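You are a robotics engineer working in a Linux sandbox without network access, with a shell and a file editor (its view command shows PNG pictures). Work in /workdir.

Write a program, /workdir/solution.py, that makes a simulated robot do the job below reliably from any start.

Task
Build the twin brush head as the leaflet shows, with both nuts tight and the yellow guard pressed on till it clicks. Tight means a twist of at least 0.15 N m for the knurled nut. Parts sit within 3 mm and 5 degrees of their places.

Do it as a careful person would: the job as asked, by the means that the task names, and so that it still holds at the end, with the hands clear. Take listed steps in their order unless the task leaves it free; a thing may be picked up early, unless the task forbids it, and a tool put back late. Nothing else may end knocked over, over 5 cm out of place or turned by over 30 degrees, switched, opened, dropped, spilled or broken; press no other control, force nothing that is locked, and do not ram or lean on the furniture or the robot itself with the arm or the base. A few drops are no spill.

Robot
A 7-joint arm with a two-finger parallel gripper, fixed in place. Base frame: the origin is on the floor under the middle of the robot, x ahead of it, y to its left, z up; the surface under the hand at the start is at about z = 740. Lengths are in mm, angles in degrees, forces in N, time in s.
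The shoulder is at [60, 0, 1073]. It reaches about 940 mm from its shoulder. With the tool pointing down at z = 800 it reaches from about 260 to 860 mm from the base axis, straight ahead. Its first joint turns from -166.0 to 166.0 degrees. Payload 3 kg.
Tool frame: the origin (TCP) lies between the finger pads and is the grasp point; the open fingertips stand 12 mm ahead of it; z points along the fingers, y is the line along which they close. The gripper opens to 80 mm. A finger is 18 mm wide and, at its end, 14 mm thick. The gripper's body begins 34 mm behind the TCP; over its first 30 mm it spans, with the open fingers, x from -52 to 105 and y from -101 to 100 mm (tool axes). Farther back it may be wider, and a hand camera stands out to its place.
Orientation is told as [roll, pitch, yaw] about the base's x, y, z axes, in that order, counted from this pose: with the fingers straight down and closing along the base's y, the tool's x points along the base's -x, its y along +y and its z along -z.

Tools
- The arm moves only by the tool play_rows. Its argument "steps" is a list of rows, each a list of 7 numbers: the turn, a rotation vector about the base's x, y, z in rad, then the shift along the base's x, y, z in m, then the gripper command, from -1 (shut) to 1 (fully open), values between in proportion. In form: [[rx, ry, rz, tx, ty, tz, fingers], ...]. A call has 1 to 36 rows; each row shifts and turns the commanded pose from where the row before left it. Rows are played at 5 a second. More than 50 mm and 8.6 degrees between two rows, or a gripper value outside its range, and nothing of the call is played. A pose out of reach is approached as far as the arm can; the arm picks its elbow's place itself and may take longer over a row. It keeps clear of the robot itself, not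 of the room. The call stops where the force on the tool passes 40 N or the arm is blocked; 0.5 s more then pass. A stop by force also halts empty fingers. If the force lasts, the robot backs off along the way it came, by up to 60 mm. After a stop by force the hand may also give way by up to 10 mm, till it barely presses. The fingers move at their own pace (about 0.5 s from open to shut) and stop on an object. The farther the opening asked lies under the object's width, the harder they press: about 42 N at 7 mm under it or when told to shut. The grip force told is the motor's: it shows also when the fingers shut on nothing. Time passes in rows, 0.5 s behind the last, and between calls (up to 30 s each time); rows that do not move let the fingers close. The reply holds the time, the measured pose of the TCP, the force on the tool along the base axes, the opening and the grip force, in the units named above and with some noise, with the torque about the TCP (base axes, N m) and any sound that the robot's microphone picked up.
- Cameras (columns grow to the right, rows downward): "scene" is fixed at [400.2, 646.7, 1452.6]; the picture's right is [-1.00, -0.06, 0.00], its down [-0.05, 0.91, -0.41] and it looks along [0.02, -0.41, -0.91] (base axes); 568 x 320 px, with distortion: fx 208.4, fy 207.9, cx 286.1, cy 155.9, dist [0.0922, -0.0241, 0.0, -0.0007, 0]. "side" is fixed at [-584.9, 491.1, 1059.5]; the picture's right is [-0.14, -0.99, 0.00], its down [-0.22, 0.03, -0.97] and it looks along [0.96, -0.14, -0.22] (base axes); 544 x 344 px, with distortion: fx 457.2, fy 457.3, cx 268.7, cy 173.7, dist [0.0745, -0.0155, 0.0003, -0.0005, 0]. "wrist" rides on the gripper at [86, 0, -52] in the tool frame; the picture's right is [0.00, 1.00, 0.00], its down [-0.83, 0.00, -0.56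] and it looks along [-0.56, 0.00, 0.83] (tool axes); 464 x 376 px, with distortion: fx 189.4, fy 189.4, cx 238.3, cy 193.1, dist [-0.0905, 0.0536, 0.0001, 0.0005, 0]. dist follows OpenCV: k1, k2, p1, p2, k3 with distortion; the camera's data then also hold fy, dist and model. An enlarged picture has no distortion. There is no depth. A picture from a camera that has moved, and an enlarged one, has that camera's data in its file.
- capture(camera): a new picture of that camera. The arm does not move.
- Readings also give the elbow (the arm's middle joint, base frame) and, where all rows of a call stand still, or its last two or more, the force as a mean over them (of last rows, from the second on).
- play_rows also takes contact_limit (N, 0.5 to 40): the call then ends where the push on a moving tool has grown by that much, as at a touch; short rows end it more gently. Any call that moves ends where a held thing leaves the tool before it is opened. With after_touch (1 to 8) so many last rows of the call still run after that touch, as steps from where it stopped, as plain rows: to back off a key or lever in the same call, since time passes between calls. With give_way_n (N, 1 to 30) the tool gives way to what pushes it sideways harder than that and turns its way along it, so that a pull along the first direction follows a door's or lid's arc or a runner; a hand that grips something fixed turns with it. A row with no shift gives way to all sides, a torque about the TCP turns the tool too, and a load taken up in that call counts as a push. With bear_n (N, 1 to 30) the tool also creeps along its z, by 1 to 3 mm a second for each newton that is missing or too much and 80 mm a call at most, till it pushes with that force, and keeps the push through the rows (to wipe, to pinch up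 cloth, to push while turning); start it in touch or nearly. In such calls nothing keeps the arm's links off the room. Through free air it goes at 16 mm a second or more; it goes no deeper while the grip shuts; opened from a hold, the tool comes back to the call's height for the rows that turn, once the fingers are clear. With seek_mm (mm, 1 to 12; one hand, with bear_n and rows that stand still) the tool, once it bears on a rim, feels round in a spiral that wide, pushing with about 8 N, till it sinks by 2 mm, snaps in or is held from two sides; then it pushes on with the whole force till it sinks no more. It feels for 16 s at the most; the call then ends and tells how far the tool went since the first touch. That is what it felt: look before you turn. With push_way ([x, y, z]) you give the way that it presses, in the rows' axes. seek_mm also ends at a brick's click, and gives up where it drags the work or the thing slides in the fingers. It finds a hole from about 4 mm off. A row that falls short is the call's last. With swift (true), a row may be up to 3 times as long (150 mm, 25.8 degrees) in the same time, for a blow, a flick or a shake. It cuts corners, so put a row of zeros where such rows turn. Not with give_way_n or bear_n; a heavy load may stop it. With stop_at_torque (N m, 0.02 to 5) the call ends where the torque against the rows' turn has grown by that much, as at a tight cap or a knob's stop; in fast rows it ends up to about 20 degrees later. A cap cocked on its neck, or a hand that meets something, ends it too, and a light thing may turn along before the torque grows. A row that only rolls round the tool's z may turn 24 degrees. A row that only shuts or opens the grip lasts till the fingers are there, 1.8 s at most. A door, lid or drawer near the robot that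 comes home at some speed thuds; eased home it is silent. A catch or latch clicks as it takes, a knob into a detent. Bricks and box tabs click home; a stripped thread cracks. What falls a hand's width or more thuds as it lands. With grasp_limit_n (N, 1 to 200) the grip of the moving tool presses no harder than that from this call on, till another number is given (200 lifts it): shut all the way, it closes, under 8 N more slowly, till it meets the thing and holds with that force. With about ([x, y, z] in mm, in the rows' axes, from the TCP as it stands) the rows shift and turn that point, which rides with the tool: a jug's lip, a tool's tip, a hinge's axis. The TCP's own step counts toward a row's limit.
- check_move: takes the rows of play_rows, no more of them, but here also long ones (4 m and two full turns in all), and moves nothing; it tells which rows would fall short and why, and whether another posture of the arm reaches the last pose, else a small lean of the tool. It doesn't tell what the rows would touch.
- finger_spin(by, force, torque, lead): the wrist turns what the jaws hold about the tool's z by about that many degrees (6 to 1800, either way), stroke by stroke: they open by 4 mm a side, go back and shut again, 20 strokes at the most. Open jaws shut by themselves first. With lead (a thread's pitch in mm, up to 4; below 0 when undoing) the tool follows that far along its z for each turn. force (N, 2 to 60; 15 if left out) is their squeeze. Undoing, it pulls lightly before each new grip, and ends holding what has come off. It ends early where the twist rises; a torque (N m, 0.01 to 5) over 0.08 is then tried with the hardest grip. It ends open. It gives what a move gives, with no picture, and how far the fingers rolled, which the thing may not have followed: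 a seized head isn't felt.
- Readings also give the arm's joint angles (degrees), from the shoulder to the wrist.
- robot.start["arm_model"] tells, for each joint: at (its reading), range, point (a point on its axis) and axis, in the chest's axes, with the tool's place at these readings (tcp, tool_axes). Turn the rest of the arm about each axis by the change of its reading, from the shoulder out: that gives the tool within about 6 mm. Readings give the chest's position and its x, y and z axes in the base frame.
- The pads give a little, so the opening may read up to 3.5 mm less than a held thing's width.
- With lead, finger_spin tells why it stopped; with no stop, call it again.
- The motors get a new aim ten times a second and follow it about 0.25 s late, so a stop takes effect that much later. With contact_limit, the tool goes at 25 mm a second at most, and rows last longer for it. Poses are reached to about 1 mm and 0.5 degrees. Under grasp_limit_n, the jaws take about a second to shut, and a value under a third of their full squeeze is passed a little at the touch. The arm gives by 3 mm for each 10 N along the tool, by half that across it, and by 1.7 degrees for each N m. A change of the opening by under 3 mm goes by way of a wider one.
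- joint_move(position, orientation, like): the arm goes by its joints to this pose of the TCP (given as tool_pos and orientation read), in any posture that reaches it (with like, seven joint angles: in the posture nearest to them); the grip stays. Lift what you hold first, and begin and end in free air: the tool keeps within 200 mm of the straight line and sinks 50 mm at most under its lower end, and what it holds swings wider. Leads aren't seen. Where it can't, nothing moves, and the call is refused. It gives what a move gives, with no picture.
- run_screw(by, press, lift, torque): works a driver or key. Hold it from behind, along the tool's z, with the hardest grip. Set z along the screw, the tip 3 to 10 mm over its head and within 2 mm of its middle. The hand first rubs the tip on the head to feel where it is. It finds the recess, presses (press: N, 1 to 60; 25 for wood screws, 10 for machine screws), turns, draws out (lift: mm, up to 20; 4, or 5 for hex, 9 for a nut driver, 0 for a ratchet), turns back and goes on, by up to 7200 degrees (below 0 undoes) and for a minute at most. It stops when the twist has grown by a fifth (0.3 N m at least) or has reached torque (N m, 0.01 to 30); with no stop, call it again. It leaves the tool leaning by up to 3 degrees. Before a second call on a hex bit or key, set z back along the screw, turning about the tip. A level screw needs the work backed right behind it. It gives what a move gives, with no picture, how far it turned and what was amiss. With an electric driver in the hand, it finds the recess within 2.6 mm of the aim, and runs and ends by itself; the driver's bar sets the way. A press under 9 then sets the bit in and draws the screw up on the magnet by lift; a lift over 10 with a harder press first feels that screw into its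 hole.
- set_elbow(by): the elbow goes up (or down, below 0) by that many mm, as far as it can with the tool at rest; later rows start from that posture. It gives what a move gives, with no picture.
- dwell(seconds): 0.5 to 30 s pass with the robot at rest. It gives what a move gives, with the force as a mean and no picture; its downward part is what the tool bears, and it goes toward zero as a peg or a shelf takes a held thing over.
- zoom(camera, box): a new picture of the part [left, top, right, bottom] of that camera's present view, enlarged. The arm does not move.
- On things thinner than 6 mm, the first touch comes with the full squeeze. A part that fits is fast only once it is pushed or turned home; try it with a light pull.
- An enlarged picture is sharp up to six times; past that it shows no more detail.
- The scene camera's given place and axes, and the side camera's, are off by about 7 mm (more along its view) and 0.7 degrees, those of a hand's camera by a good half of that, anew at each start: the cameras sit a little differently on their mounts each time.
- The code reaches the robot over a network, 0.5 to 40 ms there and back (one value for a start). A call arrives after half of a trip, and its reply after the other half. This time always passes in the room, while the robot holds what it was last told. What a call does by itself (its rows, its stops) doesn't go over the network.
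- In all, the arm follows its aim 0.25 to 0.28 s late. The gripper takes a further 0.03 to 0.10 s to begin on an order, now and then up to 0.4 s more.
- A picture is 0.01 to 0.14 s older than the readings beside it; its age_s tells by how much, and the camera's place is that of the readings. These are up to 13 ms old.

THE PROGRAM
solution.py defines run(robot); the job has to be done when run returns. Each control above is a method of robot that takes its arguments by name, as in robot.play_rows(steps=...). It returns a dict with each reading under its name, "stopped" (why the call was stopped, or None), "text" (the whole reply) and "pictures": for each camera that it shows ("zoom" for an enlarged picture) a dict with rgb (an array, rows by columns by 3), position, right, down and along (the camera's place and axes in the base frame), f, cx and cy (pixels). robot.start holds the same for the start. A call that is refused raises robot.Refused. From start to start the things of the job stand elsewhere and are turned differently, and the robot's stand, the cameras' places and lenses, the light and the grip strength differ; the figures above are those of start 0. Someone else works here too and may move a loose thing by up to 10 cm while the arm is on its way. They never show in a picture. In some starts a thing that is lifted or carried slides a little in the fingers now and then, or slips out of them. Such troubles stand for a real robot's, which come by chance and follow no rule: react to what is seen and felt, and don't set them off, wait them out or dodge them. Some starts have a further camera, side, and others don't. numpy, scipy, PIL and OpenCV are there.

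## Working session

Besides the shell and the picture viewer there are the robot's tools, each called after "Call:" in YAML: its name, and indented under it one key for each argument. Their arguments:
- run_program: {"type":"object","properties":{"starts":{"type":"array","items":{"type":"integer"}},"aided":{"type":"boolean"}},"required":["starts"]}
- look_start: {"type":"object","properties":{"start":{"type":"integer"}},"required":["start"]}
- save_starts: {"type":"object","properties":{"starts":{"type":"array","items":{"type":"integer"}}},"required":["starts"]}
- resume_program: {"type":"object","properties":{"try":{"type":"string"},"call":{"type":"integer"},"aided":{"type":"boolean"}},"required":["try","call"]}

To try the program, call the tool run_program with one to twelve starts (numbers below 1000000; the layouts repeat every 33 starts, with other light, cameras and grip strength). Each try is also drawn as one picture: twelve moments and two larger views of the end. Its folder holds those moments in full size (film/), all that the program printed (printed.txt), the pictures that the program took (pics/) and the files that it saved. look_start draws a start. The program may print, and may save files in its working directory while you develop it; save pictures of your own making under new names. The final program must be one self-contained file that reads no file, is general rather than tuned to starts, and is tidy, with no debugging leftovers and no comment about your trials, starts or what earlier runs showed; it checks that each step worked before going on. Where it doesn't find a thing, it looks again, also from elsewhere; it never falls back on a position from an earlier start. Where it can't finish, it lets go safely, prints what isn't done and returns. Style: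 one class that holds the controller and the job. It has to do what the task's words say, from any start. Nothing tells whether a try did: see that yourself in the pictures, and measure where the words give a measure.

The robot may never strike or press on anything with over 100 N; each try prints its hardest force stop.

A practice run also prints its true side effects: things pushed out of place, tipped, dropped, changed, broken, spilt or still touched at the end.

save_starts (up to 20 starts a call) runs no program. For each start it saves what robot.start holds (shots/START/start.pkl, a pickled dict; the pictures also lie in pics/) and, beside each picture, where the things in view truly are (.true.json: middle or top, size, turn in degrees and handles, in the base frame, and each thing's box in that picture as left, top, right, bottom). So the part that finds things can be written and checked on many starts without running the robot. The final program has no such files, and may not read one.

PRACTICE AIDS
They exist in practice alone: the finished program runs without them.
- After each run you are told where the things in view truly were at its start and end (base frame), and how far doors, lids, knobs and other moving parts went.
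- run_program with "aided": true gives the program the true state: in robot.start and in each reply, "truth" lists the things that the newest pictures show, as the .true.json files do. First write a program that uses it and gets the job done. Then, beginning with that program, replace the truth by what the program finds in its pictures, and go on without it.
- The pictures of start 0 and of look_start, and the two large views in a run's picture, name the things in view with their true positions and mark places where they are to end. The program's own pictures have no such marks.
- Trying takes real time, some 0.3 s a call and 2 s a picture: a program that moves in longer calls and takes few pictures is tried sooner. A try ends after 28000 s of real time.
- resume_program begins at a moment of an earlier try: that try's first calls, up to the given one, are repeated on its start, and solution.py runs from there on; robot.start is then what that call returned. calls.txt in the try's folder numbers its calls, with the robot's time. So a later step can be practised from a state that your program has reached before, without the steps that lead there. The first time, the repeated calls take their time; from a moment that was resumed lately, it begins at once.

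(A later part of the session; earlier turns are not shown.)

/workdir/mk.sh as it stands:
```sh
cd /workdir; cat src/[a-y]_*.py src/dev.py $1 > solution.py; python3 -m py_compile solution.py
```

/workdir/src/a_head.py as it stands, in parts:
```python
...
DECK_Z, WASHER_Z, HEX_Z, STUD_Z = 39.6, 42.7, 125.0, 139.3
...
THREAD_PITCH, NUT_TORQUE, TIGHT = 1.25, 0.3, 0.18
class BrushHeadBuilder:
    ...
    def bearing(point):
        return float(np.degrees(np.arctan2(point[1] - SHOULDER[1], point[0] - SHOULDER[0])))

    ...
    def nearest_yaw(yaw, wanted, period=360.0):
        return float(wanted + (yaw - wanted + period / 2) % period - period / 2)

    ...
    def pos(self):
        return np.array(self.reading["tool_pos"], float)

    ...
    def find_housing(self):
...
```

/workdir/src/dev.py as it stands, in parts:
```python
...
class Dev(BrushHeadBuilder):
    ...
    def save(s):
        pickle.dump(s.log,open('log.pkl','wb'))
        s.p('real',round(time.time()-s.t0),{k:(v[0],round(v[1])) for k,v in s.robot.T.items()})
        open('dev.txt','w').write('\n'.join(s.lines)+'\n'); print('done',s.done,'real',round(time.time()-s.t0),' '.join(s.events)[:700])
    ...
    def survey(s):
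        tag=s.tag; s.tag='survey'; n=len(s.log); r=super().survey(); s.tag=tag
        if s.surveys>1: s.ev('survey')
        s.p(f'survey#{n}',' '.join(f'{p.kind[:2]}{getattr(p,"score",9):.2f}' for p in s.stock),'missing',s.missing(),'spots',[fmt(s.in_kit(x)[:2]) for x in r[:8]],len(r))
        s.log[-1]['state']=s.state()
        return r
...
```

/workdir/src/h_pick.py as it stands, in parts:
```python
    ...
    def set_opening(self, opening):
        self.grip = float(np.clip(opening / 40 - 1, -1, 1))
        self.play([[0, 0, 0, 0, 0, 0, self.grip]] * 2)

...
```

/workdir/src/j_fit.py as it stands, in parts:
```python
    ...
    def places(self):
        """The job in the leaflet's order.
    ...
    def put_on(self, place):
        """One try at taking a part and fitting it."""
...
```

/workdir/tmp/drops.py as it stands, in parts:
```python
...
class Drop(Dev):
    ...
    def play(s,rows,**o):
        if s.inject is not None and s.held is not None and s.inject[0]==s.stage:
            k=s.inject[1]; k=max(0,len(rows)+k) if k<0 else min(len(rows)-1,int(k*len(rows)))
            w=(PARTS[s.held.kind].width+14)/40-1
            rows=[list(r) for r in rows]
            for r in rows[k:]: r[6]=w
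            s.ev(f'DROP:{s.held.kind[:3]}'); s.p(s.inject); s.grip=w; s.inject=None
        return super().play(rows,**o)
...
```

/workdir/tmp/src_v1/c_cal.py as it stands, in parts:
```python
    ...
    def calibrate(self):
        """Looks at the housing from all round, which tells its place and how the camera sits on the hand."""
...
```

```bash
cd /workdir && ls runs/020_start5 runs/020_start5/film; grep -n -B3 -A3 finger_spin runs/020_start5/calls.txt | cut -c1-400; grep -n finger_spin runs/020_start6/calls.txt runs/020_start2/calls.txt runs/020_start8/calls.txt runs/020_start12/calls.txt | cut -c1-400
```

```text
runs/020_start5:
calls.txt
dev.txt
film
film.png
log.pkl
pics
printed.txt
solution.py

runs/020_start5/film:
00_0s.png
01_37s.png
02_95s.png
03_125s.png
04_204s.png
05_312s.png
06_450s.png
07_627s.png
08_859s.png
09_1045s.png
10_1248s.png
11_1410s.png
490-490 856.5 s play_rows
491-491 857.4 s play_rows
492-492 859.5 s play_rows
493:493 923.3 s finger_spin
494:494 984.4 s finger_spin
495:495 1044.9 s finger_spin
496:496 1112.4 s finger_spin
497:497 1182.8 s finger_spin
498:498 1248.1 s finger_spin
499:499 1316.2 s finger_spin
500-500 1317.3 s play_rows
501-501 1318.7 s play_rows
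502-502 1320.2 s play_rows
runs/020_start6/calls.txt:487:487 940.1 s finger_spin
runs/020_start6/calls.txt:488:488 1000.5 s finger_spin
runs/020_start6/calls.txt:489:489 1037.2 s finger_spin
runs/020_start6/calls.txt:511:511 1134.4 s finger_spin
runs/020_start6/calls.txt:512:512 1195.0 s finger_spin
runs/020_start6/calls.txt:513:513 1262.5 s finger_spin
runs/020_start6/calls.txt:514:514 1333.3 s finger_spin
runs/020_start6/calls.txt:515:515 1402.5 s finger_spin
runs/020_start6/calls.txt:516:516 1472.1 s finger_spin
runs/020_start6/calls.txt:517:517 1541.9 s finger_spin
runs/020_start2/calls.txt:375:375 670.2 s finger_spin
runs/020_start2/calls.txt:376:376 733.8 s finger_spin
runs/020_start2/calls.txt:377:377 780.4 s finger_spin
runs/020_start2/calls.txt:520:520 1161.3 s finger_spin
runs/020_start2/calls.txt:521:521 1223.6 s finger_spin
runs/020_start2/calls.txt:522:522 1269.8 s finger_spin
runs/020_start8/calls.txt:409:409 752.1 s finger_spin
runs/020_start8/calls.txt:410:410 812.6 s finger_spin
runs/020_start8/calls.txt:411:411 846.0 s finger_spin
runs/020_start8/calls.txt:433:433 938.8 s finger_spin
runs/020_start8/calls.txt:434:434 998.5 s finger_spin
runs/020_start8/calls.txt:435:435 1022.1 s finger_spin
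runs/020_start12/calls.txt:524:524 962.3 s finger_spin
runs/020_start12/calls.txt:525:525 1025.1 s finger_spin
runs/020_start12/calls.txt:526:526 1071.2 s finger_spin
runs/020_start12/calls.txt:546:546 1167.1 s finger_spin
runs/020_start12/calls.txt:547:547 1229.9 s finger_spin
runs/020_start12/calls.txt:548:548 1291.3 s finger_spin
runs/020_start12/calls.txt:549:549 1327.3 s finger_spin
```

```bash
cd /workdir && for f in runs/01[5-9]_*/dev.txt runs/020_*/dev.txt; do grep -A3 "^  tighten" $f | grep -v '^--' | paste - - - - | sed "s|^|$(basename $(dirname $f)) |" | sed -e 's/STOP r [0-9]*: F changed by as much as was asked; th//; s/the twist at the wrist rose to the torque asked for/TORQ/g; s/F \[[^]]*\]//g' | tr -s ' \t' ' ' | cut -c1-290; done
```

```text
015_start0 tighten t 436.7 kit [-25.7, -0.2, 154.8] o [0.0, 0.7, 135.0] gap 23.0 41.8 True 272.0 [79.7, 22.7, -17.4, 117.7, 10.9, 41.4, 51.8] release t 613.7 kit [-24.2, 0.6, 149.2] o [-0.1, 0.7, 3.5] gap 36.8 0.0 STOP TORQ foot 129.47 elbow J3 -17.4
015_start0 tighten t 638.8 kit [24.9, -0.3, 156.0] o [-0.2, -0.8, 135.1] gap 22.8 42.6 True 194.0 [55.8, 19.2, 2.3, 122.6, 0.6, 36.6, -28.4] release t 809.6 kit [24.4, -0.6, 149.1] o [0.2, -1.9, 85.9] gap 36.8 0.1 STOP TORQ foot 128.57 elbow J3 2.3
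018_start1 tighten t 858.6 kit [-26.2, -0.8, 156.0] o [-0.3, 0.2, 134.8] gap 23.3 40.3 True 283.0 [73.4, 19.6, -20.2, 123.2, 11.0, 38.8, 55.4] release t 1041.8 kit [-24.5, -0.8, 149.0] o [0.1, 0.1, -9.7] gap 36.8 0.0 STOP TORQ foot 128.15 elbow J3 -20.2
018_start1 tighten t 1071.2 kit [23.3, -0.9, 154.9] o [0.3, -0.2, 135.0] gap 23.3 39.8 True 195.0 [51.2, 17.7, -2.9, 125.0, 2.0, 36.7, -27.6] release t 1245.9 kit [24.2, -1.0, 147.4] o [0.0, -0.7, 74.4] gap 37.3 0.1 STOP TORQ foot 127.90 elbow J3 -2.9
018_start10 tighten t 837.3 kit [-24.0, -0.2, 157.5] o [0.0, 3.2, 90.1] gap 22.8 41.1 True 607.0 [-10.6, 6.0, -9.1, 141.9, 1.8, 33.1, -2.1] release t 1023.2 kit [-25.2, -0.0, 148.3] o [0.0, 1.0, -19.0] gap 37.2 0.0 STOP TORQ foot 126.78 elbow J3 -9.1
018_start10 tighten t 1064.7 kit [24.3, -0.1, 155.8] o [0.1, 1.0, 90.2] gap 23.2 40.5 True 286.0 [-9.4, 8.2, -15.5, 138.9, 4.1, 33.4, 35.8] release t 1237.2 kit [23.5, -0.4, 150.3] o [-0.1, 0.2, -64.0] gap 37.8 0.1 STOP TORQ foot 129.57 elbow J3 -15.5
018_start2 tighten t 888.0 kit [-24.7, -0.2, 156.3] o [0.1, -0.6, 134.6] gap 22.8 36.8 False 140.0 [94.9, 25.4, -33.1, 117.9, 22.0, 42.3, 90.4] release t 1051.2 kit [-24.0, -0.4, 149.5] o [0.0, 1.1, -42.6] gap 36.9 0.1 STOP it turns too hard, or the strokes slip, at about 0.29 N m foot 128
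018_start5 tighten t 965.8 kit [-24.6, 0.2, 156.0] o [0.0, 0.6, 90.2] gap 23.2 28.2 False 140.0 [46.8, 21.0, -32.7, 123.7, 18.1, 40.4, 83.7] release t 1116.7 kit [-23.9, -0.1, 149.9] o [-0.6, 0.4, -81.9] gap 37.1 0.1 STOP it turns too hard, or the strokes slip, at about 0.27 N m foot 129.1
018_start7 tighten t 859.4 kit [-24.0, 0.4, 155.4] o [0.1, 0.7, 45.3] gap 23.3 41.8 True 204.0 [-24.3, 18.8, -11.0, 122.7, 5.8, 39.0, -27.2] release t 1028.0 kit [-24.7, 0.5, 151.9] o [0.1, 0.0, -12.0] gap 37.0 0.1 STOP TORQ foot 131.64 elbow J3 -11.0
018_start7 tighten t 1057.0 kit [24.8, 0.2, 154.6] o [0.3, 1.0, 45.3] gap 22.9 41.9 True 380.0 [-22.0, 19.1, -18.3, 123.4, 9.4, 39.6, -26.8] release t 1297.0 kit [24.2, 0.5, 149.5] o [0.3, 0.7, -19.8] gap 36.9 0.0 STOP TORQ foot 130.22 elbow J3 -18.3
018_start8 tighten t 687.6 kit [-24.2, -0.5, 154.5] o [0.3, 1.3, 134.9] gap 23.1 23.0 False 194.0 [58.4, 31.5, 8.2, 101.8, -5.9, 48.3, -19.7] release t 845.5 kit [-24.3, -0.4, 148.9] o [0.4, 1.1, 89.1] gap 37.0 0.0 STOP it turns too hard, or the strokes slip, at about 0.27 N m foot 129.94 
020_start11 tighten t 600.2 kit [-24.7, 0.1, 155.5] o [0.2, 0.9, 90.0] gap 23.0 43.9 True 426.0 [20.0, 26.3, -2.5, 110.2, 1.5, 44.1, 16.8] TORQ release t 780.5 kit [-24.2, -0.3, 149.4] o [-0.2, 0.6, 0.0] gap 37.0 0.1 STOP TORQ foot 128.85 elbow J3 -2.5
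020_start11 tighten t 808.4 kit [23.6, 0.2, 156.1] o [0.1, 1.0, 90.0] gap 22.7 44.2 True 282.0 [29.3, 25.3, -16.9, 113.2, 11.6, 43.6, 49.9] TORQ release t 979.5 kit [24.5, -0.3, 150.9] o [0.0, 0.9, -44.4] gap 37.0 0.0 STOP TORQ foot 130.05 elbow J3 -16.9
020_start12 tighten t 897.0 kit [-24.1, 0.5, 153.4] o [0.2, 0.4, 89.8] gap 22.9 33.6 True 242.0 [41.0, 16.9, -15.2, 126.8, 7.9, 37.6, 13.9] TORQ release t 1071.2 kit [-25.0, 0.7, 146.7] o [0.2, 0.6, 6.3] gap 37.1 0.2 STOP TORQ foot 128.65 elbow J3 -15.2
020_start12 tighten t 1100.3 kit [24.3, 0.4, 155.4] o [0.0, -0.2, 89.5] gap 23.4 34.1 True 236.0 [34.7, 13.5, -13.4, 131.9, 5.5, 34.4, 5.0] TORQ release t 1327.3 kit [24.1, 0.4, 148.7] o [0.1, -0.8, 12.1] gap 37.2 0.0 STOP TORQ foot 128.24 elbow J3 -13.4
020_start2 tighten t 603.5 kit [-24.5, -0.3, 155.0] o [0.2, 0.6, 134.8] gap 23.4 36.7 True 236.0 [71.2, 21.9, -8.7, 118.0, 6.1, 40.9, 13.0] TORQ release t 780.4 kit [-24.1, -0.5, 148.8] o [0.6, 0.6, 45.6] gap 37.0 0.1 STOP TORQ foot 129.20 elbow J3 -8.7
020_start2 tighten t 1095.3 kit [23.7, -0.4, 155.7] o [0.1, 0.4, 134.8] gap 23.2 36.8 True 236.0 [64.1, 20.0, -5.8, 121.3, 3.1, 38.6, 14.0] TORQ release t 1269.8 kit [24.9, 0.5, 147.4] o [0.0, -0.2, 42.1] gap 37.0 0.0 STOP TORQ foot 126.84 elbow J3 -5.8
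020_start3 tighten t 833.2 kit [-23.4, -0.1, 154.7] o [0.5, 0.8, -179.8] gap 23.2 27.7 True 271.0 [63.8, 21.2, -4.7, 119.0, 2.9, 40.1, 48.0] TORQ release t 998.0 kit [-23.9, 0.1, 148.5] o [0.0, 0.3, 9.2] gap 37.0 0.0 STOP TORQ foot 129.04 elbow J3 -4.7
020_start3 tighten t 1489.5 kit [24.5, -0.3, 154.4] o [0.1, 0.0, 179.9] gap 23.4 27.6 True 94.0 [68.6, 25.6, -14.2, 113.0, 10.8, 42.4, 51.8] TORQ release t 1640.6 kit [25.1, -0.3, 147.1] o [0.7, 0.9, -4.0] gap 37.1 0.0 STOP TORQ foot 128.14 elbow J3 -14.2
020_start4 tighten t 1526.2 kit [-25.0, -0.1, 158.4] o [0.2, 0.5, 90.2] gap 23.0 21.8 True 415.0 [54.8, 18.0, -17.8, 123.9, 10.1, 40.8, 30.8] it turns too hard, or the strokes slip, at about 0.28 N m release t 1698.9 kit [-24.9, -0.1, 152.9] o [0.0, 1.9, -0.7] gap 37.2 0.1 STOP it turns to
020_start4 tighten t 1733.2 kit [23.4, 0.1, 155.1] o [0.6, 0.8, 90.3] gap 23.8 22.2 True 194.0 [46.2, 13.7, -12.8, 130.5, 4.6, 37.1, -23.0] it turns too hard, or the strokes slip, at about 0.27 N m release t 1891.4 kit [24.2, -0.2, 150.5] o [0.0, 0.9, 53.0] gap 36.2 0.0 STOP it turns too h
020_start5 tighten t 859.5 kit [-24.2, 0.3, 154.3] o [-0.1, 0.6, 90.0] gap 23.3 27.8 False 900.0 [60.7, 25.8, -47.1, 123.2, 29.4, 42.9, 118.7] None release t 1316.2 kit [-23.7, -0.5, 149.0] o [-0.9, 0.3, -124.7] gap 36.3 0.2 foot 129.86 elbow J3 -47.1
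020_start6 tighten t 874.8 kit [-26.5, -0.3, 156.5] o [-0.4, 0.8, 44.9] gap 22.7 38.7 True 296.0 [-8.0, 13.0, -30.8, 135.0, 11.1, 33.6, 36.5] TORQ release t 1037.2 kit [-25.2, -0.8, 147.4] o [0.1, -0.8, -83.9] gap 37.0 0.0 STOP TORQ foot 126.00 elbow J3 -30.8
020_start6 tighten t 1067.8 kit [22.8, -0.3, 155.9] o [0.7, -0.2, 45.1] gap 23.2 38.2 False 900.0 [14.9, 20.3, -58.9, 134.7, 30.9, 37.4, 118.9] None release t 1541.9 kit [25.5, -2.1, 150.8] o [0.0, 1.5, 173.7] gap 36.4 0.0 foot 130.34 elbow J3 -58.9
020_start8 tighten t 688.8 kit [-25.2, -0.4, 155.3] o [-0.2, 1.1, 135.1] gap 23.3 22.5 True 194.0 [59.2, 31.5, 7.2, 101.9, -4.9, 47.9, -20.0] TORQ release t 846.0 kit [-24.5, -0.2, 148.2] o [0.5, 0.9, 88.7] gap 37.0 0.1 STOP TORQ foot 128.28 elbow J3 7.2
020_start8 tighten t 874.2 kit [24.7, -0.5, 154.6] o [0.0, 1.5, 135.0] gap 23.2 23.1 True 140.0 [67.4, 28.7, -6.3, 107.0, 5.3, 44.6, 83.6] TORQ release t 1022.1 kit [24.8, -0.5, 147.6] o [0.0, 0.7, -25.5] gap 37.2 0.0 STOP TORQ foot 127.83 elbow J3 -6.3
```

View /workdir/runs/020_start5/film/10_1248s.png

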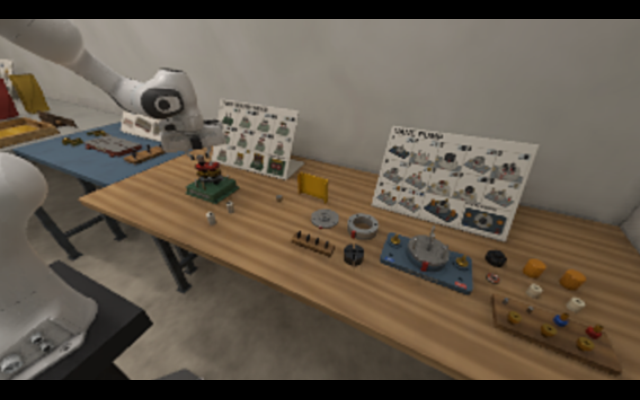

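```bash
cd /workdir && sed -n '/== the right nut/,/== the left roller/p' runs/020_start3/dev.txt | cut -c1-260; cat tmp/x8.py; cat tmp/ex.py tmp/off.py tmp/e2.py
```

```text
== the right nut
grasp nut [59.0, 706.0, 0.0] r 706 turn 45 along 0.0 t 1009.9
  fit#122 nut bench q0.79/1.00 d [0.3, 0.5, -0.0] rot [-0.0, -0.0, -0.0] gap 39.7
## DROP:nut
('rise', 0.5789173257396951)
  release t 1019.8 kit [-325.3, 198.8, 182.8] o [0.2, 0.1, 135.1] F [0.0, -1.2, -0.4] gap 38.1 0.0 
   foot 164.08 elbow J3 18.9
  GRASP FAILED t 1020.9 kit [-325.5, 199.4, 183.6] o [0.1, 0.1, 135.1] F [0.0, -0.6, 0.4] gap 32.1 0.0 
## nograsp:nut
## survey
survey#123 gu1.00 ro0.96 ro0.96 missing ['nut'] spots ['[-529.5, 81.1]', '[-527.6, 112.3]', '[0.0, 0.0]'] 3
  squared 48.7 8.0
examine#138 [-529.5, 81.1] r 620 ['nut0.39'] cpu 3.4 -> None
## ex:-
examine#142 [-527.6, 112.3] r 649 ['nut0.40'] cpu 3.1 -> None
## ex:-
  squared -58.1 -7.7
examine#146 [0.0, 0.0] r 600 ['nut0.44'] cpu 7.9 -> None
## ex:-
## survey
survey#150 gu1.00 ro0.97 ro0.95 missing ['nut'] spots ['[0.0, 0.0]', '[-532.5, 79.1]', '[-536.9, 28.9]'] 3
  squared 40.7 9.9
examine#165 [0.0, 0.0] r 600 ['nut0.45'] cpu 7.0 -> None
## ex:-
examine#169 [-532.5, 79.1] r 619 ['nut0.39'] cpu 3.1 -> None
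## ex:-
examine#173 [-536.9, 28.9] r 573 ['nut0.43'] cpu 7.4 -> None
## ex:-
## survey
survey#177 gu1.00 ro0.97 ro0.97 missing ['nut'] spots ['[-375.3, 239.9]', '[0.0, 0.0]'] 2
examine#192 [-375.3, 239.9] r 746 ['nut0.94'] cpu 6.8 -> ('nut', '[-382.3, 230.2, 10.9]', 'up', [0.02, -0.02, -1.0])
## ex:nut
  plan_rescue nut ('[-381.8, 229.7, 19.2]', 'dir', [-0.31, 0.26, -0.91], 'line', [-0.64, -0.77, -0.0], 24.0)
## rescue:nut
## setdown:nut
  plan_set_down ('[-323.6, 105.8]', 'r', 610, 'z', '17.15', 'turn', 30, 'pitch', 48) gap 23.0
  release t 1386.6 kit [-327.9, 113.3, 17.2] o [0.1, 47.7, 120.0] F [0.6, -0.5, 0.8] gap 23.0 28.1 
   foot -9.37 elbow J3 5.1
  rescued t 1389.6 kit [-327.3, 114.3, 174.9] o [0.0, 47.7, 120.0] F [0.3, -0.5, -0.4] gap 32.1 0.0 
examine#196 [-323.6, 105.8] r 610 ['nut0.88'] cpu 7.0 -> ('nut', '[-326.2, 109.1, 12.4]', 'up', [0.5, -0.87, 0.03])
## ex:nut
  plan_rescue nut ('[-321.5, 101.1, 19.0]', 'dir', [-0.21, 0.35, -0.91], 'line', [-0.87, -0.5, 0.01], 24.0)
## rescue:nut
## setdown:nut
  plan_set_down ('[-291.7, 41.7]', 'r', 547, 'z', '23.12', 'turn', 0, 'pitch', 52) gap 23.2
  release t 1442.5 kit [-290.0, 45.1, 23.2] o [0.5, 51.6, 87.3] F [0.5, -0.1, 1.9] gap 23.2 28.2 
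   foot 2.29 elbow J3 5.6
  rescued t 1445.5 kit [-290.5, 45.0, 176.0] o [0.5, 51.6, 87.3] F [-0.8, 0.4, -0.2] gap 31.9 0.1 
examine#200 [-291.7, 41.7] r 547 ['nut0.96'] cpu 5.8 -> ('nut', '[-290.4, 43.2, 10.9]', 'up', [0.02, 0.05, 1.0])
## ex:nut
grasp nut [94.1, 549.0, -7.5] r 550 turn 45 along 0.0 t 1472.4
  fit#205 nut bench q0.79/1.00 d [-0.7, 0.5, -0.1] rot [0.0, 0.0, -0.0] gap 39.6
  fit#206 nut hand q0.52/1.00 d [0.3, 0.2, 0.1] rot [-0.1, 0.3, -0.0] gap 23.4
   stop t 1489.5 kit [24.5, -0.3, 154.4] o [0.1, 0.0, 179.9] F [-0.8, 0.0, -0.2] gap 23.4 27.6 STOP r 6: F changed by as much as was asked; th
  tighten t 1489.5 kit [24.5, -0.3, 154.4] o [0.1, 0.0, 179.9] F [-0.8, 0.0, -0.2] gap 23.4 27.6 STOP r 6: F changed by as much as was asked; th
   True 94.0 [68.6, 25.6, -14.2, 113.0, 10.8, 42.4, 51.8] the twist at the wrist rose to the torque asked for
  release t 1640.6 kit [25.1, -0.3, 147.1] o [0.7, 0.9, -4.0] F [-0.5, -0.8, 0.8] gap 37.1 0.0 STOP the twist at the wrist rose to the torque asked for
   foot 128.14 elbow J3 -14.2
  fit#207 nut seat q0.56/0.98 d [-1.3, -0.3, 0.1] rot [0.0, 0.1, -0.0] gap 32.3
== the left roller
def run(robot):
    b=Dev(robot); out=[]
    for r,be,z,turn in ((450,35,255,0),(450,-35,255,0),(700,20,215,150),(484,-35,175,0),(760,30,195,0),(330,-30,195,-80),(600,30,175,190),(780,-10,195,0),(420,50,195,45),(580,0,175,90)):
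        b.travel([*(SHOULDER+r*b.heading(be))[:2],b.bench_z+z+20],be+turn,rest=2)
        q0=b.reading['joint angles']; t=b.reading['time']; p=b.pos
        try: b.square_up()
        except robot.Refused as e: print('refused',e)
        print(r,be,np.round(q0).astype(int).tolist(),np.round(b.reading['joint angles']).astype(int).tolist(),round(b.reading['time']-t,1),fmt(b.pos-p),b.reading['stopped'])
        out.append((q0,b.reading['joint angles']))
    pickle.dump((out,robot.start['arm_model']),open('q.pkl','wb'))
import sys,time; sys.path.insert(0,'tmp')
from off import *
ns=source(); NS=ns['SimpleNamespace']; np.set_printoptions(suppress=True,precision=2,linewidth=200)
def case(run,i,cache={}):
    if run not in cache: cache.clear(); cache[run]=builder(ns,run)
    b,L=cache[run]; l=L[i]
    for k,v in l['state'].items(): setattr(b,k,v)
    V=[b.view_of(x['pic']) for x in L[i:i+l['views']]]
    return b,V,l['spot']
def crop(b,v,c,half=28,size=240,P=None):
    u=b.project(v,c); s=half*v.focal[0]/np.linalg.norm(v.place-c); k=size/2/s
    M=np.array([[k,0,size/2-k*u[0]],[0,k,size/2-k*u[1]]]); im=u8((cv2.warpAffine(v.rgb,M,(size,size),flags=cv2.INTER_CUBIC).clip(0)/255)**.8*255).copy()
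    if P is not None:
        for p in b.project(v,P): cv2.circle(im,tuple(np.rint(M@[*p,1]).astype(int)),1,(255,0,255),-1)
    return im
import sys,pickle,re,glob,json
sys.path.insert(0,'tmp')
from geo import tile
import numpy as np, cv2
def load(path='solution.py'):
    ns={}; exec(compile(open(path).read(),path,'exec'),ns); return ns
def source():
    ns={}; exec(compile(''.join(open(f).read() for f in sorted(glob.glob('src/[a-y]_*.py'))),'src','exec'),ns); return ns
class Fake:
    def __init__(s,n): s.start=pickle.load(open(f'shots/{n}/start.pkl','rb'))
def builder(ns,run,n=0):
    L=pickle.load(open(f'{run}/log.pkl','rb'))
    b=ns['BrushHeadBuilder'](Fake(n)); b.kit=L[-1]['kit']; b.cast=L[-1]['cast']; b.mount_error=L[-1]['err']; b.bench_z=L[-1]['bench_z']
    return b,L
def truth(n):
    T={}
    for f in glob.glob(f'shots/{n}/pics/*.true.json'):
        for t in json.load(open(f))['things']: T[tuple(t['centre'])]=t
    return list(T.values())
def u8(x): return np.clip(np.nan_to_num(x),0,255).astype(np.uint8)
exec(open('tmp/ex.py').read())
def fit(b,V,spot,kinds):
    housing=np.linalg.norm(spot[:2]-b.kit[:2])<1
    reach,height=(108,160) if housing else (40,160 if b.covered(spot,[],25) else 60)
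    vox=np.stack([b.grid(spot,reach,4,z) for z in range(4,height,4)]); taken=ns['cKDTree'](b.solids())
    return [b.fit_stray(V,k,vox,taken) for k in kinds]
if __name__=='__main__':
  for n,idx in ((2,(181,198,202,206,210,214)),(3,(23,26,30,37,95,196)),(5,(207,211,215,219)),(8,(154,158,162,166,170))):
    for i in idx:
        b,V,spot=case(f'runs/018_start{n}',i)
        print(n,i,[(round(f.score,2),b.in_kit(f.middle).round(1).tolist(),f.axes[2,2].round(2)) if f.score else 0 for f in fit(b,V,spot,['nut','nut'])].__repr__().replace('np.float64',''))
```

```bash
cd /workdir && grep -h "squared" runs/020_*/dev.txt | tr '\n' ';'; echo; for s in 4 5 12; do echo "=== $s"; grep -n -B4 -A8 -E "GRASP FAILED|## unseated" runs/020_start$s/dev.txt | cut -c1-220 | head -90; done
```

```text
  squared -52.0 -8.8;  squared -43.8 -7.0;  squared -48.6 -5.8;  squared 48.8 13.6;  squared -54.5 -10.4;  squared 45.9 13.6;  squared -46.8 -16.2;  squared -42.1 -23.8;  squared -55.0 -20.8;  squared -42.3 -1.1;  squared -48.6 -16.2;  squared 40.3 4.3;  squared -51.1 -5.2;  squared 40.2 3.7;  squared -44.7 -9.8;  squared -41.7 -41.7;  squared -48.1 -2.4;  squared 46.5 5.9;  squared 42.9 5.8;  squared -55.7 -7.6;  squared -52.1 -10.6;  squared -73.5 -12.7;  squared 48.7 8.0;  squared -58.1 -7.7;  squared 40.7 9.9;  squared 41.9 2.6;  squared -54.0 -12.3;  squared 41.6 6.1;  squared -40.3 -22.4;  squared -46.8 -13.0;  squared 44.8 12.1;  squared -46.5 -7.1;  squared -44.0 -7.2;  squared -40.1 -20.3;  squared -69.8 -16.2;  squared 53.3 13.5;  squared -40.8 -11.1;  squared -42.4 -2.8;  squared 40.8 4.5;  squared -75.6 -14.2;  squared -56.6 -9.5;  squared 51.5 5.3;  squared -44.8 -13.8;  squared 43.9 13.3;  squared -51.2 -10.2;  squared -42.7 -9.4;  squared -99.2 -95.9;  squared -95.9 -96.5;  squared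 -96.5 -97.3;  squared -102.3 31.6;  squared 44.3 8.6;  squared 46.0 4.5;  squared -44.0 -8.8;  squared 41.6 11.5;  squared 49.4 6.3;  squared -44.0 -4.0;  squared -43.4 -3.9;  squared -95.7 -96.6;  squared -100.8 80.9;  squared 79.0 79.2;  squared 74.5 2.0;  squared -41.6 -6.3;
=== 4
33-('carry', -3)
34-  release t 254.0 kit [-25.9, -2.3, 177.2] o [0.2, 0.0, 88.6] F [-0.3, -0.1, 0.1] gap 71.8 0.1 
35-   foot 161.69 elbow J3 -4.9
36-  fit#40 steel wheel seat q0.12/0.35 d [3.3, -0.1, -0.0] rot [0.0, -0.0, -27.1] gap 64.3
37:## unseated
38-  fit#41 steel wheel seat q0.25/0.31 d [2.6, 4.4, -0.0] rot [-0.0, 0.0, 32.5] gap 64.3
39:## unseated
40-  squared -40.3 -22.4
41-## survey
42-survey#42 gu0.94 nu1.00 st1.00 ro0.99 co0.98 co0.98 co0.96 co0.96 br0.95 ro0.94 br0.93 co0.91 nu0.86 re0.81 re0.56 missing ['steel wheel', 'collar'] spots ['[-102.0, -68.7]', '[0.0, 0.0]', '[458.6, 230.1]'] 3
43-examine#57 [-102.0, -68.7] r 561 ['ste0.96', 'col0.49'] cpu 6.1 -> ('steel wheel', '[-100.8, -69.4, 9.7]', 'up', [-0.1, -0.0, 1.0])
44-## ex:ste
45-examine#61 [0.0, 0.0] r 545 ['col0.56'] cpu 4.3 -> None
46-## ex:-
47-  squared -46.8 -13.0
--
69-grasp steel wheel [338.8, 468.8, -11.2] r 545 turn 45 along 0.0 t 565.9
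70-  fit#95 steel wheel bench q1.00/1.00 d [1.1, 0.4, -0.2] rot [0.0, 0.1, 21.1] gap 73.2
71-  release t 575.2 kit [-155.0, -166.6, 15.7] o [0.0, 0.3, 104.2] F [0.0, -0.2, -0.3] gap 0.2 16.6 
72-   foot -0.19 elbow J3 -7.0
73:  GRASP FAILED t 578.4 kit [-154.8, -165.9, 174.2] o [0.0, 0.4, 104.2] F [-0.3, -1.0, -0.4] gap 64.5 0.0 
74-## nograsp:ste
75-  squared -46.5 -7.1
76-## survey
77-survey#96 gu0.99 st1.00 nu1.00 co1.00 br0.99 co0.98 ro0.97 ro0.95 co0.95 co0.94 nu0.93 br0.92 co0.89 co0.83 re0.81 re0.56 missing ['steel wheel'] spots ['[-62.2, -152.8]', '[0.0, 0.0]', '[196.3, 328.2]'] 3
78-examine#111 [-62.2, -152.8] r 476 ['ste1.04'] cpu 3.0 -> ('steel wheel', '[-62.7, -153.3, 7.1]', 'up', [-0.01, 0.03, 1.0])
79-## ex:ste
80-grasp steel wheel [351.3, 377.0, -17.7] r 476 turn -30 along 0.0 t 666.7
81-  fit#116 steel wheel bench q0.90/1.00 d [0.5, 0.6, -0.2] rot [-0.0, 0.1, -17.0] gap 72.7
--
96-   stop t 732.3 kit [168.3, 30.3, 178.6] o [-0.3, -0.1, -33.0] F [-0.7, -0.2, -0.7] gap 0.1 17.3 STOP r 4: the held thing left the tool; the commanded pose is now
97-## STOP: the held thing left the tool;
98-  release t 732.3 kit [168.3, 30.3, 178.6] o [-0.3, -0.1, -33.0] F [-0.7, -0.2, -0.7] gap 0.1 17.3 STOP r 4: the held thing left the tool; the commanded pose is now
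99-   foot 163.42 elbow J3 -17.6
100:  GRASP FAILED t 733.4 kit [168.3, 30.3, 178.6] o [-0.3, -0.1, -33.0] F [-0.5, 0.3, -0.4] gap 31.9 0.1 
101-## nograsp:col
102-## survey
103-survey#125 gu1.00 nu1.00 st1.00 co0.99 ro0.99 ro0.99 br0.96 co0.95 br0.92 co0.90 re0.77 nu0.75 re0.57 missing ['collar'] spots ['[156.3, 46.8]', '[0.0, 0.0]'] 2
104-examine#140 [156.3, 46.8] r 517 ['col1.17'] cpu 2.8 -> ('collar', '[156.9, 47.0, 7.6]', 'up', [0.01, -0.0, 1.0])
105-## ex:col
106-examine#144 [0.0, 0.0] r 545 ['col0.43'] cpu 3.4 -> None
107-## ex:-
108-grasp collar [552.3, 157.9, 157.1] r 517 turn -20 along 0.0 t 834.0
--
186-grasp nut [424.1, 200.5, 0.0] r 416 turn 35 along 0.0 t 1216.0
187-  fit#212 nut bench q0.73/0.96 d [-0.4, 0.1, -0.0] rot [-0.0, -0.0, -0.0] gap 40.4
188-  release t 1226.0 kit [116.1, -81.0, 183.6] o [-0.2, -0.1, 63.9] F [-0.1, -0.6, -1.3] gap 0.1 14.9 
189-   foot 164.19 elbow J3 5.7
190:  GRASP FAILED t 1227.2 kit [116.1, -81.0, 183.7] o [-0.2, -0.1, 63.9] F [-0.7, 0.0, -0.4] gap 32.0 0.0 
191-## nograsp:nut
192-## survey
193-survey#213 gu0.97 ro0.99 ro0.94 nu0.91 missing ['nut'] spots ['[112.0, -81.1]', '[0.0, 0.0]'] 2
194-examine#228 [112.0, -81.1] r 417 ['nut0.95'] cpu 7.9 -> ('nut', '[112.5, -82.0, 10.2]', 'up', [-0.0, 0.0, 1.0])
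195-## ex:nut
196-grasp nut [423.2, 201.9, -2.3] r 416 turn 35 along 0.0 t 1312.0
197-  fit#233 nut bench q0.77/0.98 d [0.3, 0.4, -0.0] rot [-0.0, -0.0, -0.0] gap 39.8
198-## DROP:nut
=== 5
15-## heard:thud
16-  release t 129.0 kit [22.3, -0.1, 173.1] o [0.1, 0.3, 75.7] F [0.9, -0.1, -1.5] gap 37.7 0.0 
17-   foot 156.71 elbow J3 14.7
18-  fit#29 collar seat q0.19/0.40 d [4.2, -1.1, 0.0] rot [0.0, -0.0, 17.8] gap 31.6
19:## unseated
20-  fit#30 collar seat q0.31/0.40 d [3.6, 3.1, 0.0] rot [-0.0, 0.0, 17.7] gap 31.6
21:## unseated
22-## survey
23-survey#31 gu1.00 nu0.99 co0.99 nu0.99 st0.99 co0.99 co0.97 br0.96 ro0.96 co0.94 re0.94 ro0.93 re0.92 co0.92 br0.78 missing ['collar'] spots ['[0.0, 0.0]', '[459.4, 174.0]'] 2
24-examine#46 [0.0, 0.0] r 557 ['col0.97'] cpu 3.7 -> ('collar', '[46.6, -45.8, 46.9]', 'up', [-0.03, -0.01, 1.0])
25-## ex:col
26-  plan_rescue collar ('[47.1, -46.3, 56.9]', 'dir', [-0.08, 0.07, -0.99], 'line', [-0.46, -0.89, -0.03], 24.0)
27-## rescue:col
28-## setdown:col
29-  plan_set_down ('[-219.9, 41.2]', 'r', 675, 'z', '16.08', 'turn', 0, 'pitch', -8) gap 22.8
--
36-grasp collar [751.9, 193.2, 0.0] r 718 turn -40 along 0.0 t 278.9
37-  fit#55 collar bench q1.00/0.98 d [-0.2, 0.1, -0.0] rot [0.0, 0.0, -21.8] gap 39.5
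38-  release t 289.5 kit [-77.8, 147.6, 180.6] o [-0.1, 0.3, -24.6] F [0.3, -0.1, 1.1] gap 0.0 22.4 
39-   foot 165.26 elbow J3 -11.9
40:  GRASP FAILED t 290.8 kit [-77.7, 147.7, 180.6] o [-0.1, 0.3, -24.6] F [-0.8, 0.3, 0.6] gap 31.7 0.1 
41-## nograsp:col
42-  squared -44.8 -13.8
43-## survey
44-survey#56 gu1.00 st1.00 co0.99 nu0.99 ro0.99 co0.99 co0.98 co0.98 br0.96 re0.96 ro0.95 co0.93 nu0.92 re0.89 br0.82 missing ['collar'] spots ['[-73.6, 128.3]', '[0.0, 0.0]', '[407.5, 189.9]'] 3
45-  squared 43.9 13.3
46-examine#71 [-73.6, 128.3] r 699 ['col1.22'] cpu 3.4 -> ('collar', '[-70.5, 123.0, 12.4]', 'up', [0.31, -0.95, 0.0])
47-## ex:col
48-  plan_rescue collar ('[-70.7, 123.7, 19.4]', 'dir', [0.03, -0.1, -0.99], 'line', [-0.95, -0.31, 0.0], 24.0)
--
88-## heard:thud
89-  release t 559.2 kit [23.4, 0.6, 175.7] o [-0.1, 0.3, 83.5] F [0.3, 0.6, -0.8] gap 0.0 19.9 
90-   foot 160.09 elbow J3 -7.1
91-  fit#97 collar seat q0.23/0.21 d [0.1, -0.1, 0.0] rot [0.0, 0.0, 18.8] gap 32.1
92:## unseated
93-  fit#98 collar seat q0.21/0.19 d [-0.2, 0.0, 0.0] rot [-0.0, 0.0, 17.0] gap 32.1
94:## unseated
95-  squared -42.7 -9.4
96-## survey
97-survey#99 gu1.00 ro0.99 nu0.98 nu0.98 co0.98 co0.96 re0.95 re0.95 co0.94 br0.92 ro0.92 missing ['collar'] spots ['[200.1, 2.9]', '[0.0, 0.0]'] 2
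98-examine#114 [200.1, 2.9] r 554 ['col1.23'] cpu 3.9 -> ('collar', '[200.6, 4.1, 7.1]', 'up', [-0.0, -0.03, 1.0])
99-## ex:col
100-grasp collar [607.3, -85.3, 4.5] r 554 turn 35 along 0.0 t 647.8
101-  fit#119 collar bench q1.00/1.00 d [1.6, -0.3, -0.0] rot [-0.0, 0.0, -29.8] gap 39.9
102-  fit#120 collar hand q0.98/0.94 d [0.7, 0.1, 0.1] rot [0.0, -0.1, -29.4] gap 22.7
=== 12
6-   stop t 103.0 kit [-142.1, 105.4, 178.7] o [-0.1, 0.3, 5.6] F [0.8, 0.3, 0.2] gap 0.0 26.6 STOP r 4: the held thing left the tool; the commanded pose is now
7-## STOP: the held thing left the tool;
8-  release t 103.0 kit [-142.1, 105.4, 178.7] o [-0.1, 0.3, 5.6] F [0.8, 0.3, 0.2] gap 0.0 26.6 STOP r 4: the held thing left the tool; the commanded pose is now
9-   foot 162.54 elbow J3 -2.3
10:  GRASP FAILED t 104.3 kit [-142.2, 105.5, 178.7] o [-0.1, 0.3, 5.7] F [0.6, 0.1, 0.3] gap 65.1 0.1 
11-## nograsp:ste
12-## survey
13-survey#25 gu0.92 co1.00 nu1.00 st1.00 nu0.99 co0.99 co0.99 co0.99 br0.98 ro0.97 re0.96 br0.95 re0.93 ro0.92 co0.92 co0.90 missing ['steel wheel'] spots ['[-132.4, 106.7]', '[0.0, 0.0]'] 2
14-examine#40 [-132.4, 106.7] r 694 ['ste1.03'] cpu 2.9 -> ('steel wheel', '[-134.4, 107.9, 7.2]', 'up', [0.01, -0.02, 1.0])
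15-## ex:ste
16-grasp steel wheel [662.9, 346.8, 10.1] r 696 turn -25 along 0.0 t 181.9
17-  fit#45 steel wheel bench q0.90/1.00 d [-0.2, 1.5, -0.2] rot [-0.0, 0.1, -8.0] gap 73.1
18-  fit#46 steel wheel hand q1.00/1.00 d [0.8, 0.5, -0.1] rot [-0.2, -0.1, -8.2] gap 56.9
--
33-('rise', 0.8902370213111956)
34-## heard:thud
35-  release t 247.5 kit [178.9, 4.3, 178.9] o [-0.3, 0.0, 43.8] F [-0.2, 0.1, -0.4] gap 38.3 0.0 
36-   foot 163.70 elbow J3 -5.2
37:  GRASP FAILED t 248.6 kit [179.1, 3.6, 179.0] o [-0.1, 0.3, 43.8] F [0.4, -0.2, -0.7] gap 31.9 0.1 
38-## nograsp:col
39-## survey
40-survey#54 gu0.86 nu1.00 st1.00 nu1.00 co0.99 co0.97 br0.97 co0.95 re0.95 co0.94 re0.93 br0.93 missing ['roller', 'collar'] spots ['[183.8, 31.3]', '[248.1, -138.6]', '[130.2, -174.8]', '[0.0, 0.0]'] 4
41-examine#69 [183.8, 31.3] r 526 ['rol0.00', 'col1.21'] cpu 4.5 -> ('collar', '[183.3, 32.7, 7.3]', 'up', [0.01, -0.01, 1.0])
42-## ex:col
43-  squared -54.5 -10.4
44-examine#73 [248.1, -138.6] r 357 ['rol1.16'] cpu 3.0 -> ('roller', '[248.8, -137.8, 20.2]', 'up', [-0.01, 0.01, 1.0])
45-## ex:rol
--
68-## heard:thud
69-  release t 463.8 kit [-44.8, 3.5, 176.6] o [-0.2, -0.3, 101.6] F [0.2, -2.8, 0.8] gap 0.0 26.9 STOP r 6: the held thing left the tool; the commanded pose is now
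70-   foot 161.15 elbow J3 8.9
71-  fit#91 brass wheel seat q0.29/0.35 d [1.9, 2.4, 0.0] rot [-0.0, 0.0, -12.9] gap 64.9
72:## unseated
73-  fit#92 brass wheel seat q0.29/0.25 d [3.3, 2.4, -0.0] rot [0.0, -0.0, 3.0] gap 64.9
74:## unseated
75-## survey
76-survey#93 gu0.99 nu1.00 co1.00 nu0.99 co0.98 co0.98 ro0.96 co0.94 re0.93 br0.93 ro0.92 re0.86 missing ['brass wheel'] spots ['[-192.2, 10.5]', '[0.0, 0.0]', '[221.7, 376.7]'] 3
77-examine#108 [-192.2, 10.5] r 649 ['bra1.06'] cpu 2.4 -> ('brass wheel', '[-193.1, 10.2, 7.4]', 'up', [-0.03, -0.02, 1.0])
78-## ex:bra
79-grasp brass wheel [565.3, 407.5, 37.7] r 649 turn 45 along 0.0 t 551.1
80-  fit#113 brass wheel bench q1.00/1.00 d [0.3, 0.6, -0.2] rot [-0.0, 0.1, -0.9] gap 72.6
81-  fit#114 brass wheel hand q1.00/1.00 d [0.3, 0.4, 0.2] rot [0.5, -0.0, -0.9] gap 57.5
82-  release t 571.6 kit [-24.7, 0.2, 109.2] o [-0.2, 0.3, 90.8] F [-0.5, 1.9, -0.1] gap 57.5 34.0 
--
103-   stop t 652.0 kit [-258.6, -166.0, 178.2] o [-0.2, 0.1, 100.2] F [0.7, 1.2, -0.7] gap 0.0 16.8 STOP r 4: the held thing left the tool; the commanded pose is now
104-## STOP: the held thing left the tool;
105-  release t 652.0 kit [-258.6, -166.0, 178.2] o [-0.2, 0.1, 100.2] F [0.7, 1.2, -0.7] gap 0.0 16.8 STOP r 4: the held thing left the tool; the commanded pose is now
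106-   foot 161.98 elbow J3 -11.3
107:  GRASP FAILED t 653.4 kit [-258.6, -166.0, 178.1] o [-0.2, 0.1, 100.2] F [-0.3, 0.0, 0.0] gap 65.0 0.1 
108-## nograsp:bra
109-  squared -42.1 -23.8
110-## survey
111-survey#127 gu0.92 nu1.00 co1.00 nu0.99 re0.97 re0.97 ro0.96 ro0.96 co0.88 missing ['brass wheel'] spots ['[-257.8, -159.6]', '[0.0, 0.0]'] 2
112-examine#142 [-257.8, -159.6] r 580 ['bra1.05'] cpu 1.9 -> ('brass wheel', '[-258.4, -159.8, 7.4]', 'up', [-0.0, 0.01, 1.0])
113-## ex:bra
114-grasp brass wheel [395.3, 473.3, 111.9] r 580 turn 45 along 0.0 t 734.5
115-  fit#147 brass wheel bench q1.00/1.00 d [0.6, 0.4, -0.2] rot [-0.1, 0.1, -30.8] gap 73.3
--
173-## heard:thud
174-  release t 1348.6 kit [-19.1, -49.4, 198.9] o [0.0, -0.2, -0.1] F [0.1, 0.5, 0.2] gap 36.3 0.2 
175-   foot 159.91 elbow J3 -5.6
176-  fit#176 roller seat q0.29/0.33 d [0.3, -1.7, -0.0] rot [-0.0, -0.0, 0.0] gap 30.0
177:## unseated
178-  fit#177 roller seat q0.10/0.31 d [2.5, 0.0, 0.0] rot [0.0, -0.0, -0.0] gap 30.0
179:## unseated
180-  squared -42.3 -1.1
181-## survey
182-survey#178 ro0.97 missing ['guard', 'roller'] spots ['[-21.1, -121.0]', '[82.7, -137.1]', '[0.0, 0.0]'] 3
183-examine#193 [-21.1, -121.0] r 442 ['gua0.92', 'rol0.00'] cpu 11.9 -> ('guard', '[-19.9, -127.9, 43.7]', 'up', [-0.03, 0.0, 1.0])
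184-## ex:gua
185-  plan_rescue guard ('[-21.2, -127.8, 87.3]', 'dir', [0.0, 0.01, -1.0], 'line', [-0.36, -0.93, -0.01], 3.0)
186-## rescue:gua
187-## setdown:gua
```

```bash
cd /workdir && cat > tmp/x9.py <<'EOF'
class X(Dev):
    def twist(s,tag,step=3,n=8):
        s.set_opening(0); m0=s.reading['moment']; y0=s.yaw
        s.play([[0,0,-np.radians(step),0,0,0,s.grip]]*n,stop_at_torque=0.2)
        print(tag,'m0',m0,'m',s.reading['moment'],'turned',round(s.yaw-y0,1),s.reading['grip_force'],'F',s.reading['force'],s.reading['stopped'],s.reading.get('heard'),'J7',s.reading['joint angles'][6])
        s.set_opening(36)
    def spin(s,by):
        t=s.reading['time']
        s.reading = s.robot.finger_spin(by=by, force=15, torque=NUT_TORQUE, lead=THREAD_PITCH)
        s.yaw = s.nearest_yaw(s.reading["orientation"][2], s.bearing(s.pos) + 45)
        print('spin',s.reading['fingers rolled'],round(s.reading['time']-t),'z',round(s.pos[2]-s.bench_z,1),s.reading['stopped'],s.reading['moment'])
    def tighten(s,place):
        for k in range(5):
            s.spin(1800); st=s.reading['stopped']
            s.twist('check')
            if st: break
        s.spin(200); print(s.reading['text'][:600]); s.twist('after',2,12)
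        return True
def run(robot):
    b=X(robot)
    try:
        b.find_housing(); b.calibrate(); b.survey()
        p=b.places()[12]; p.seat=HEX_Z
        print(b.put_on(p))
    finally: b.save()
EOF
sh mk.sh tmp/x9.py
```

```text
(no output)
```

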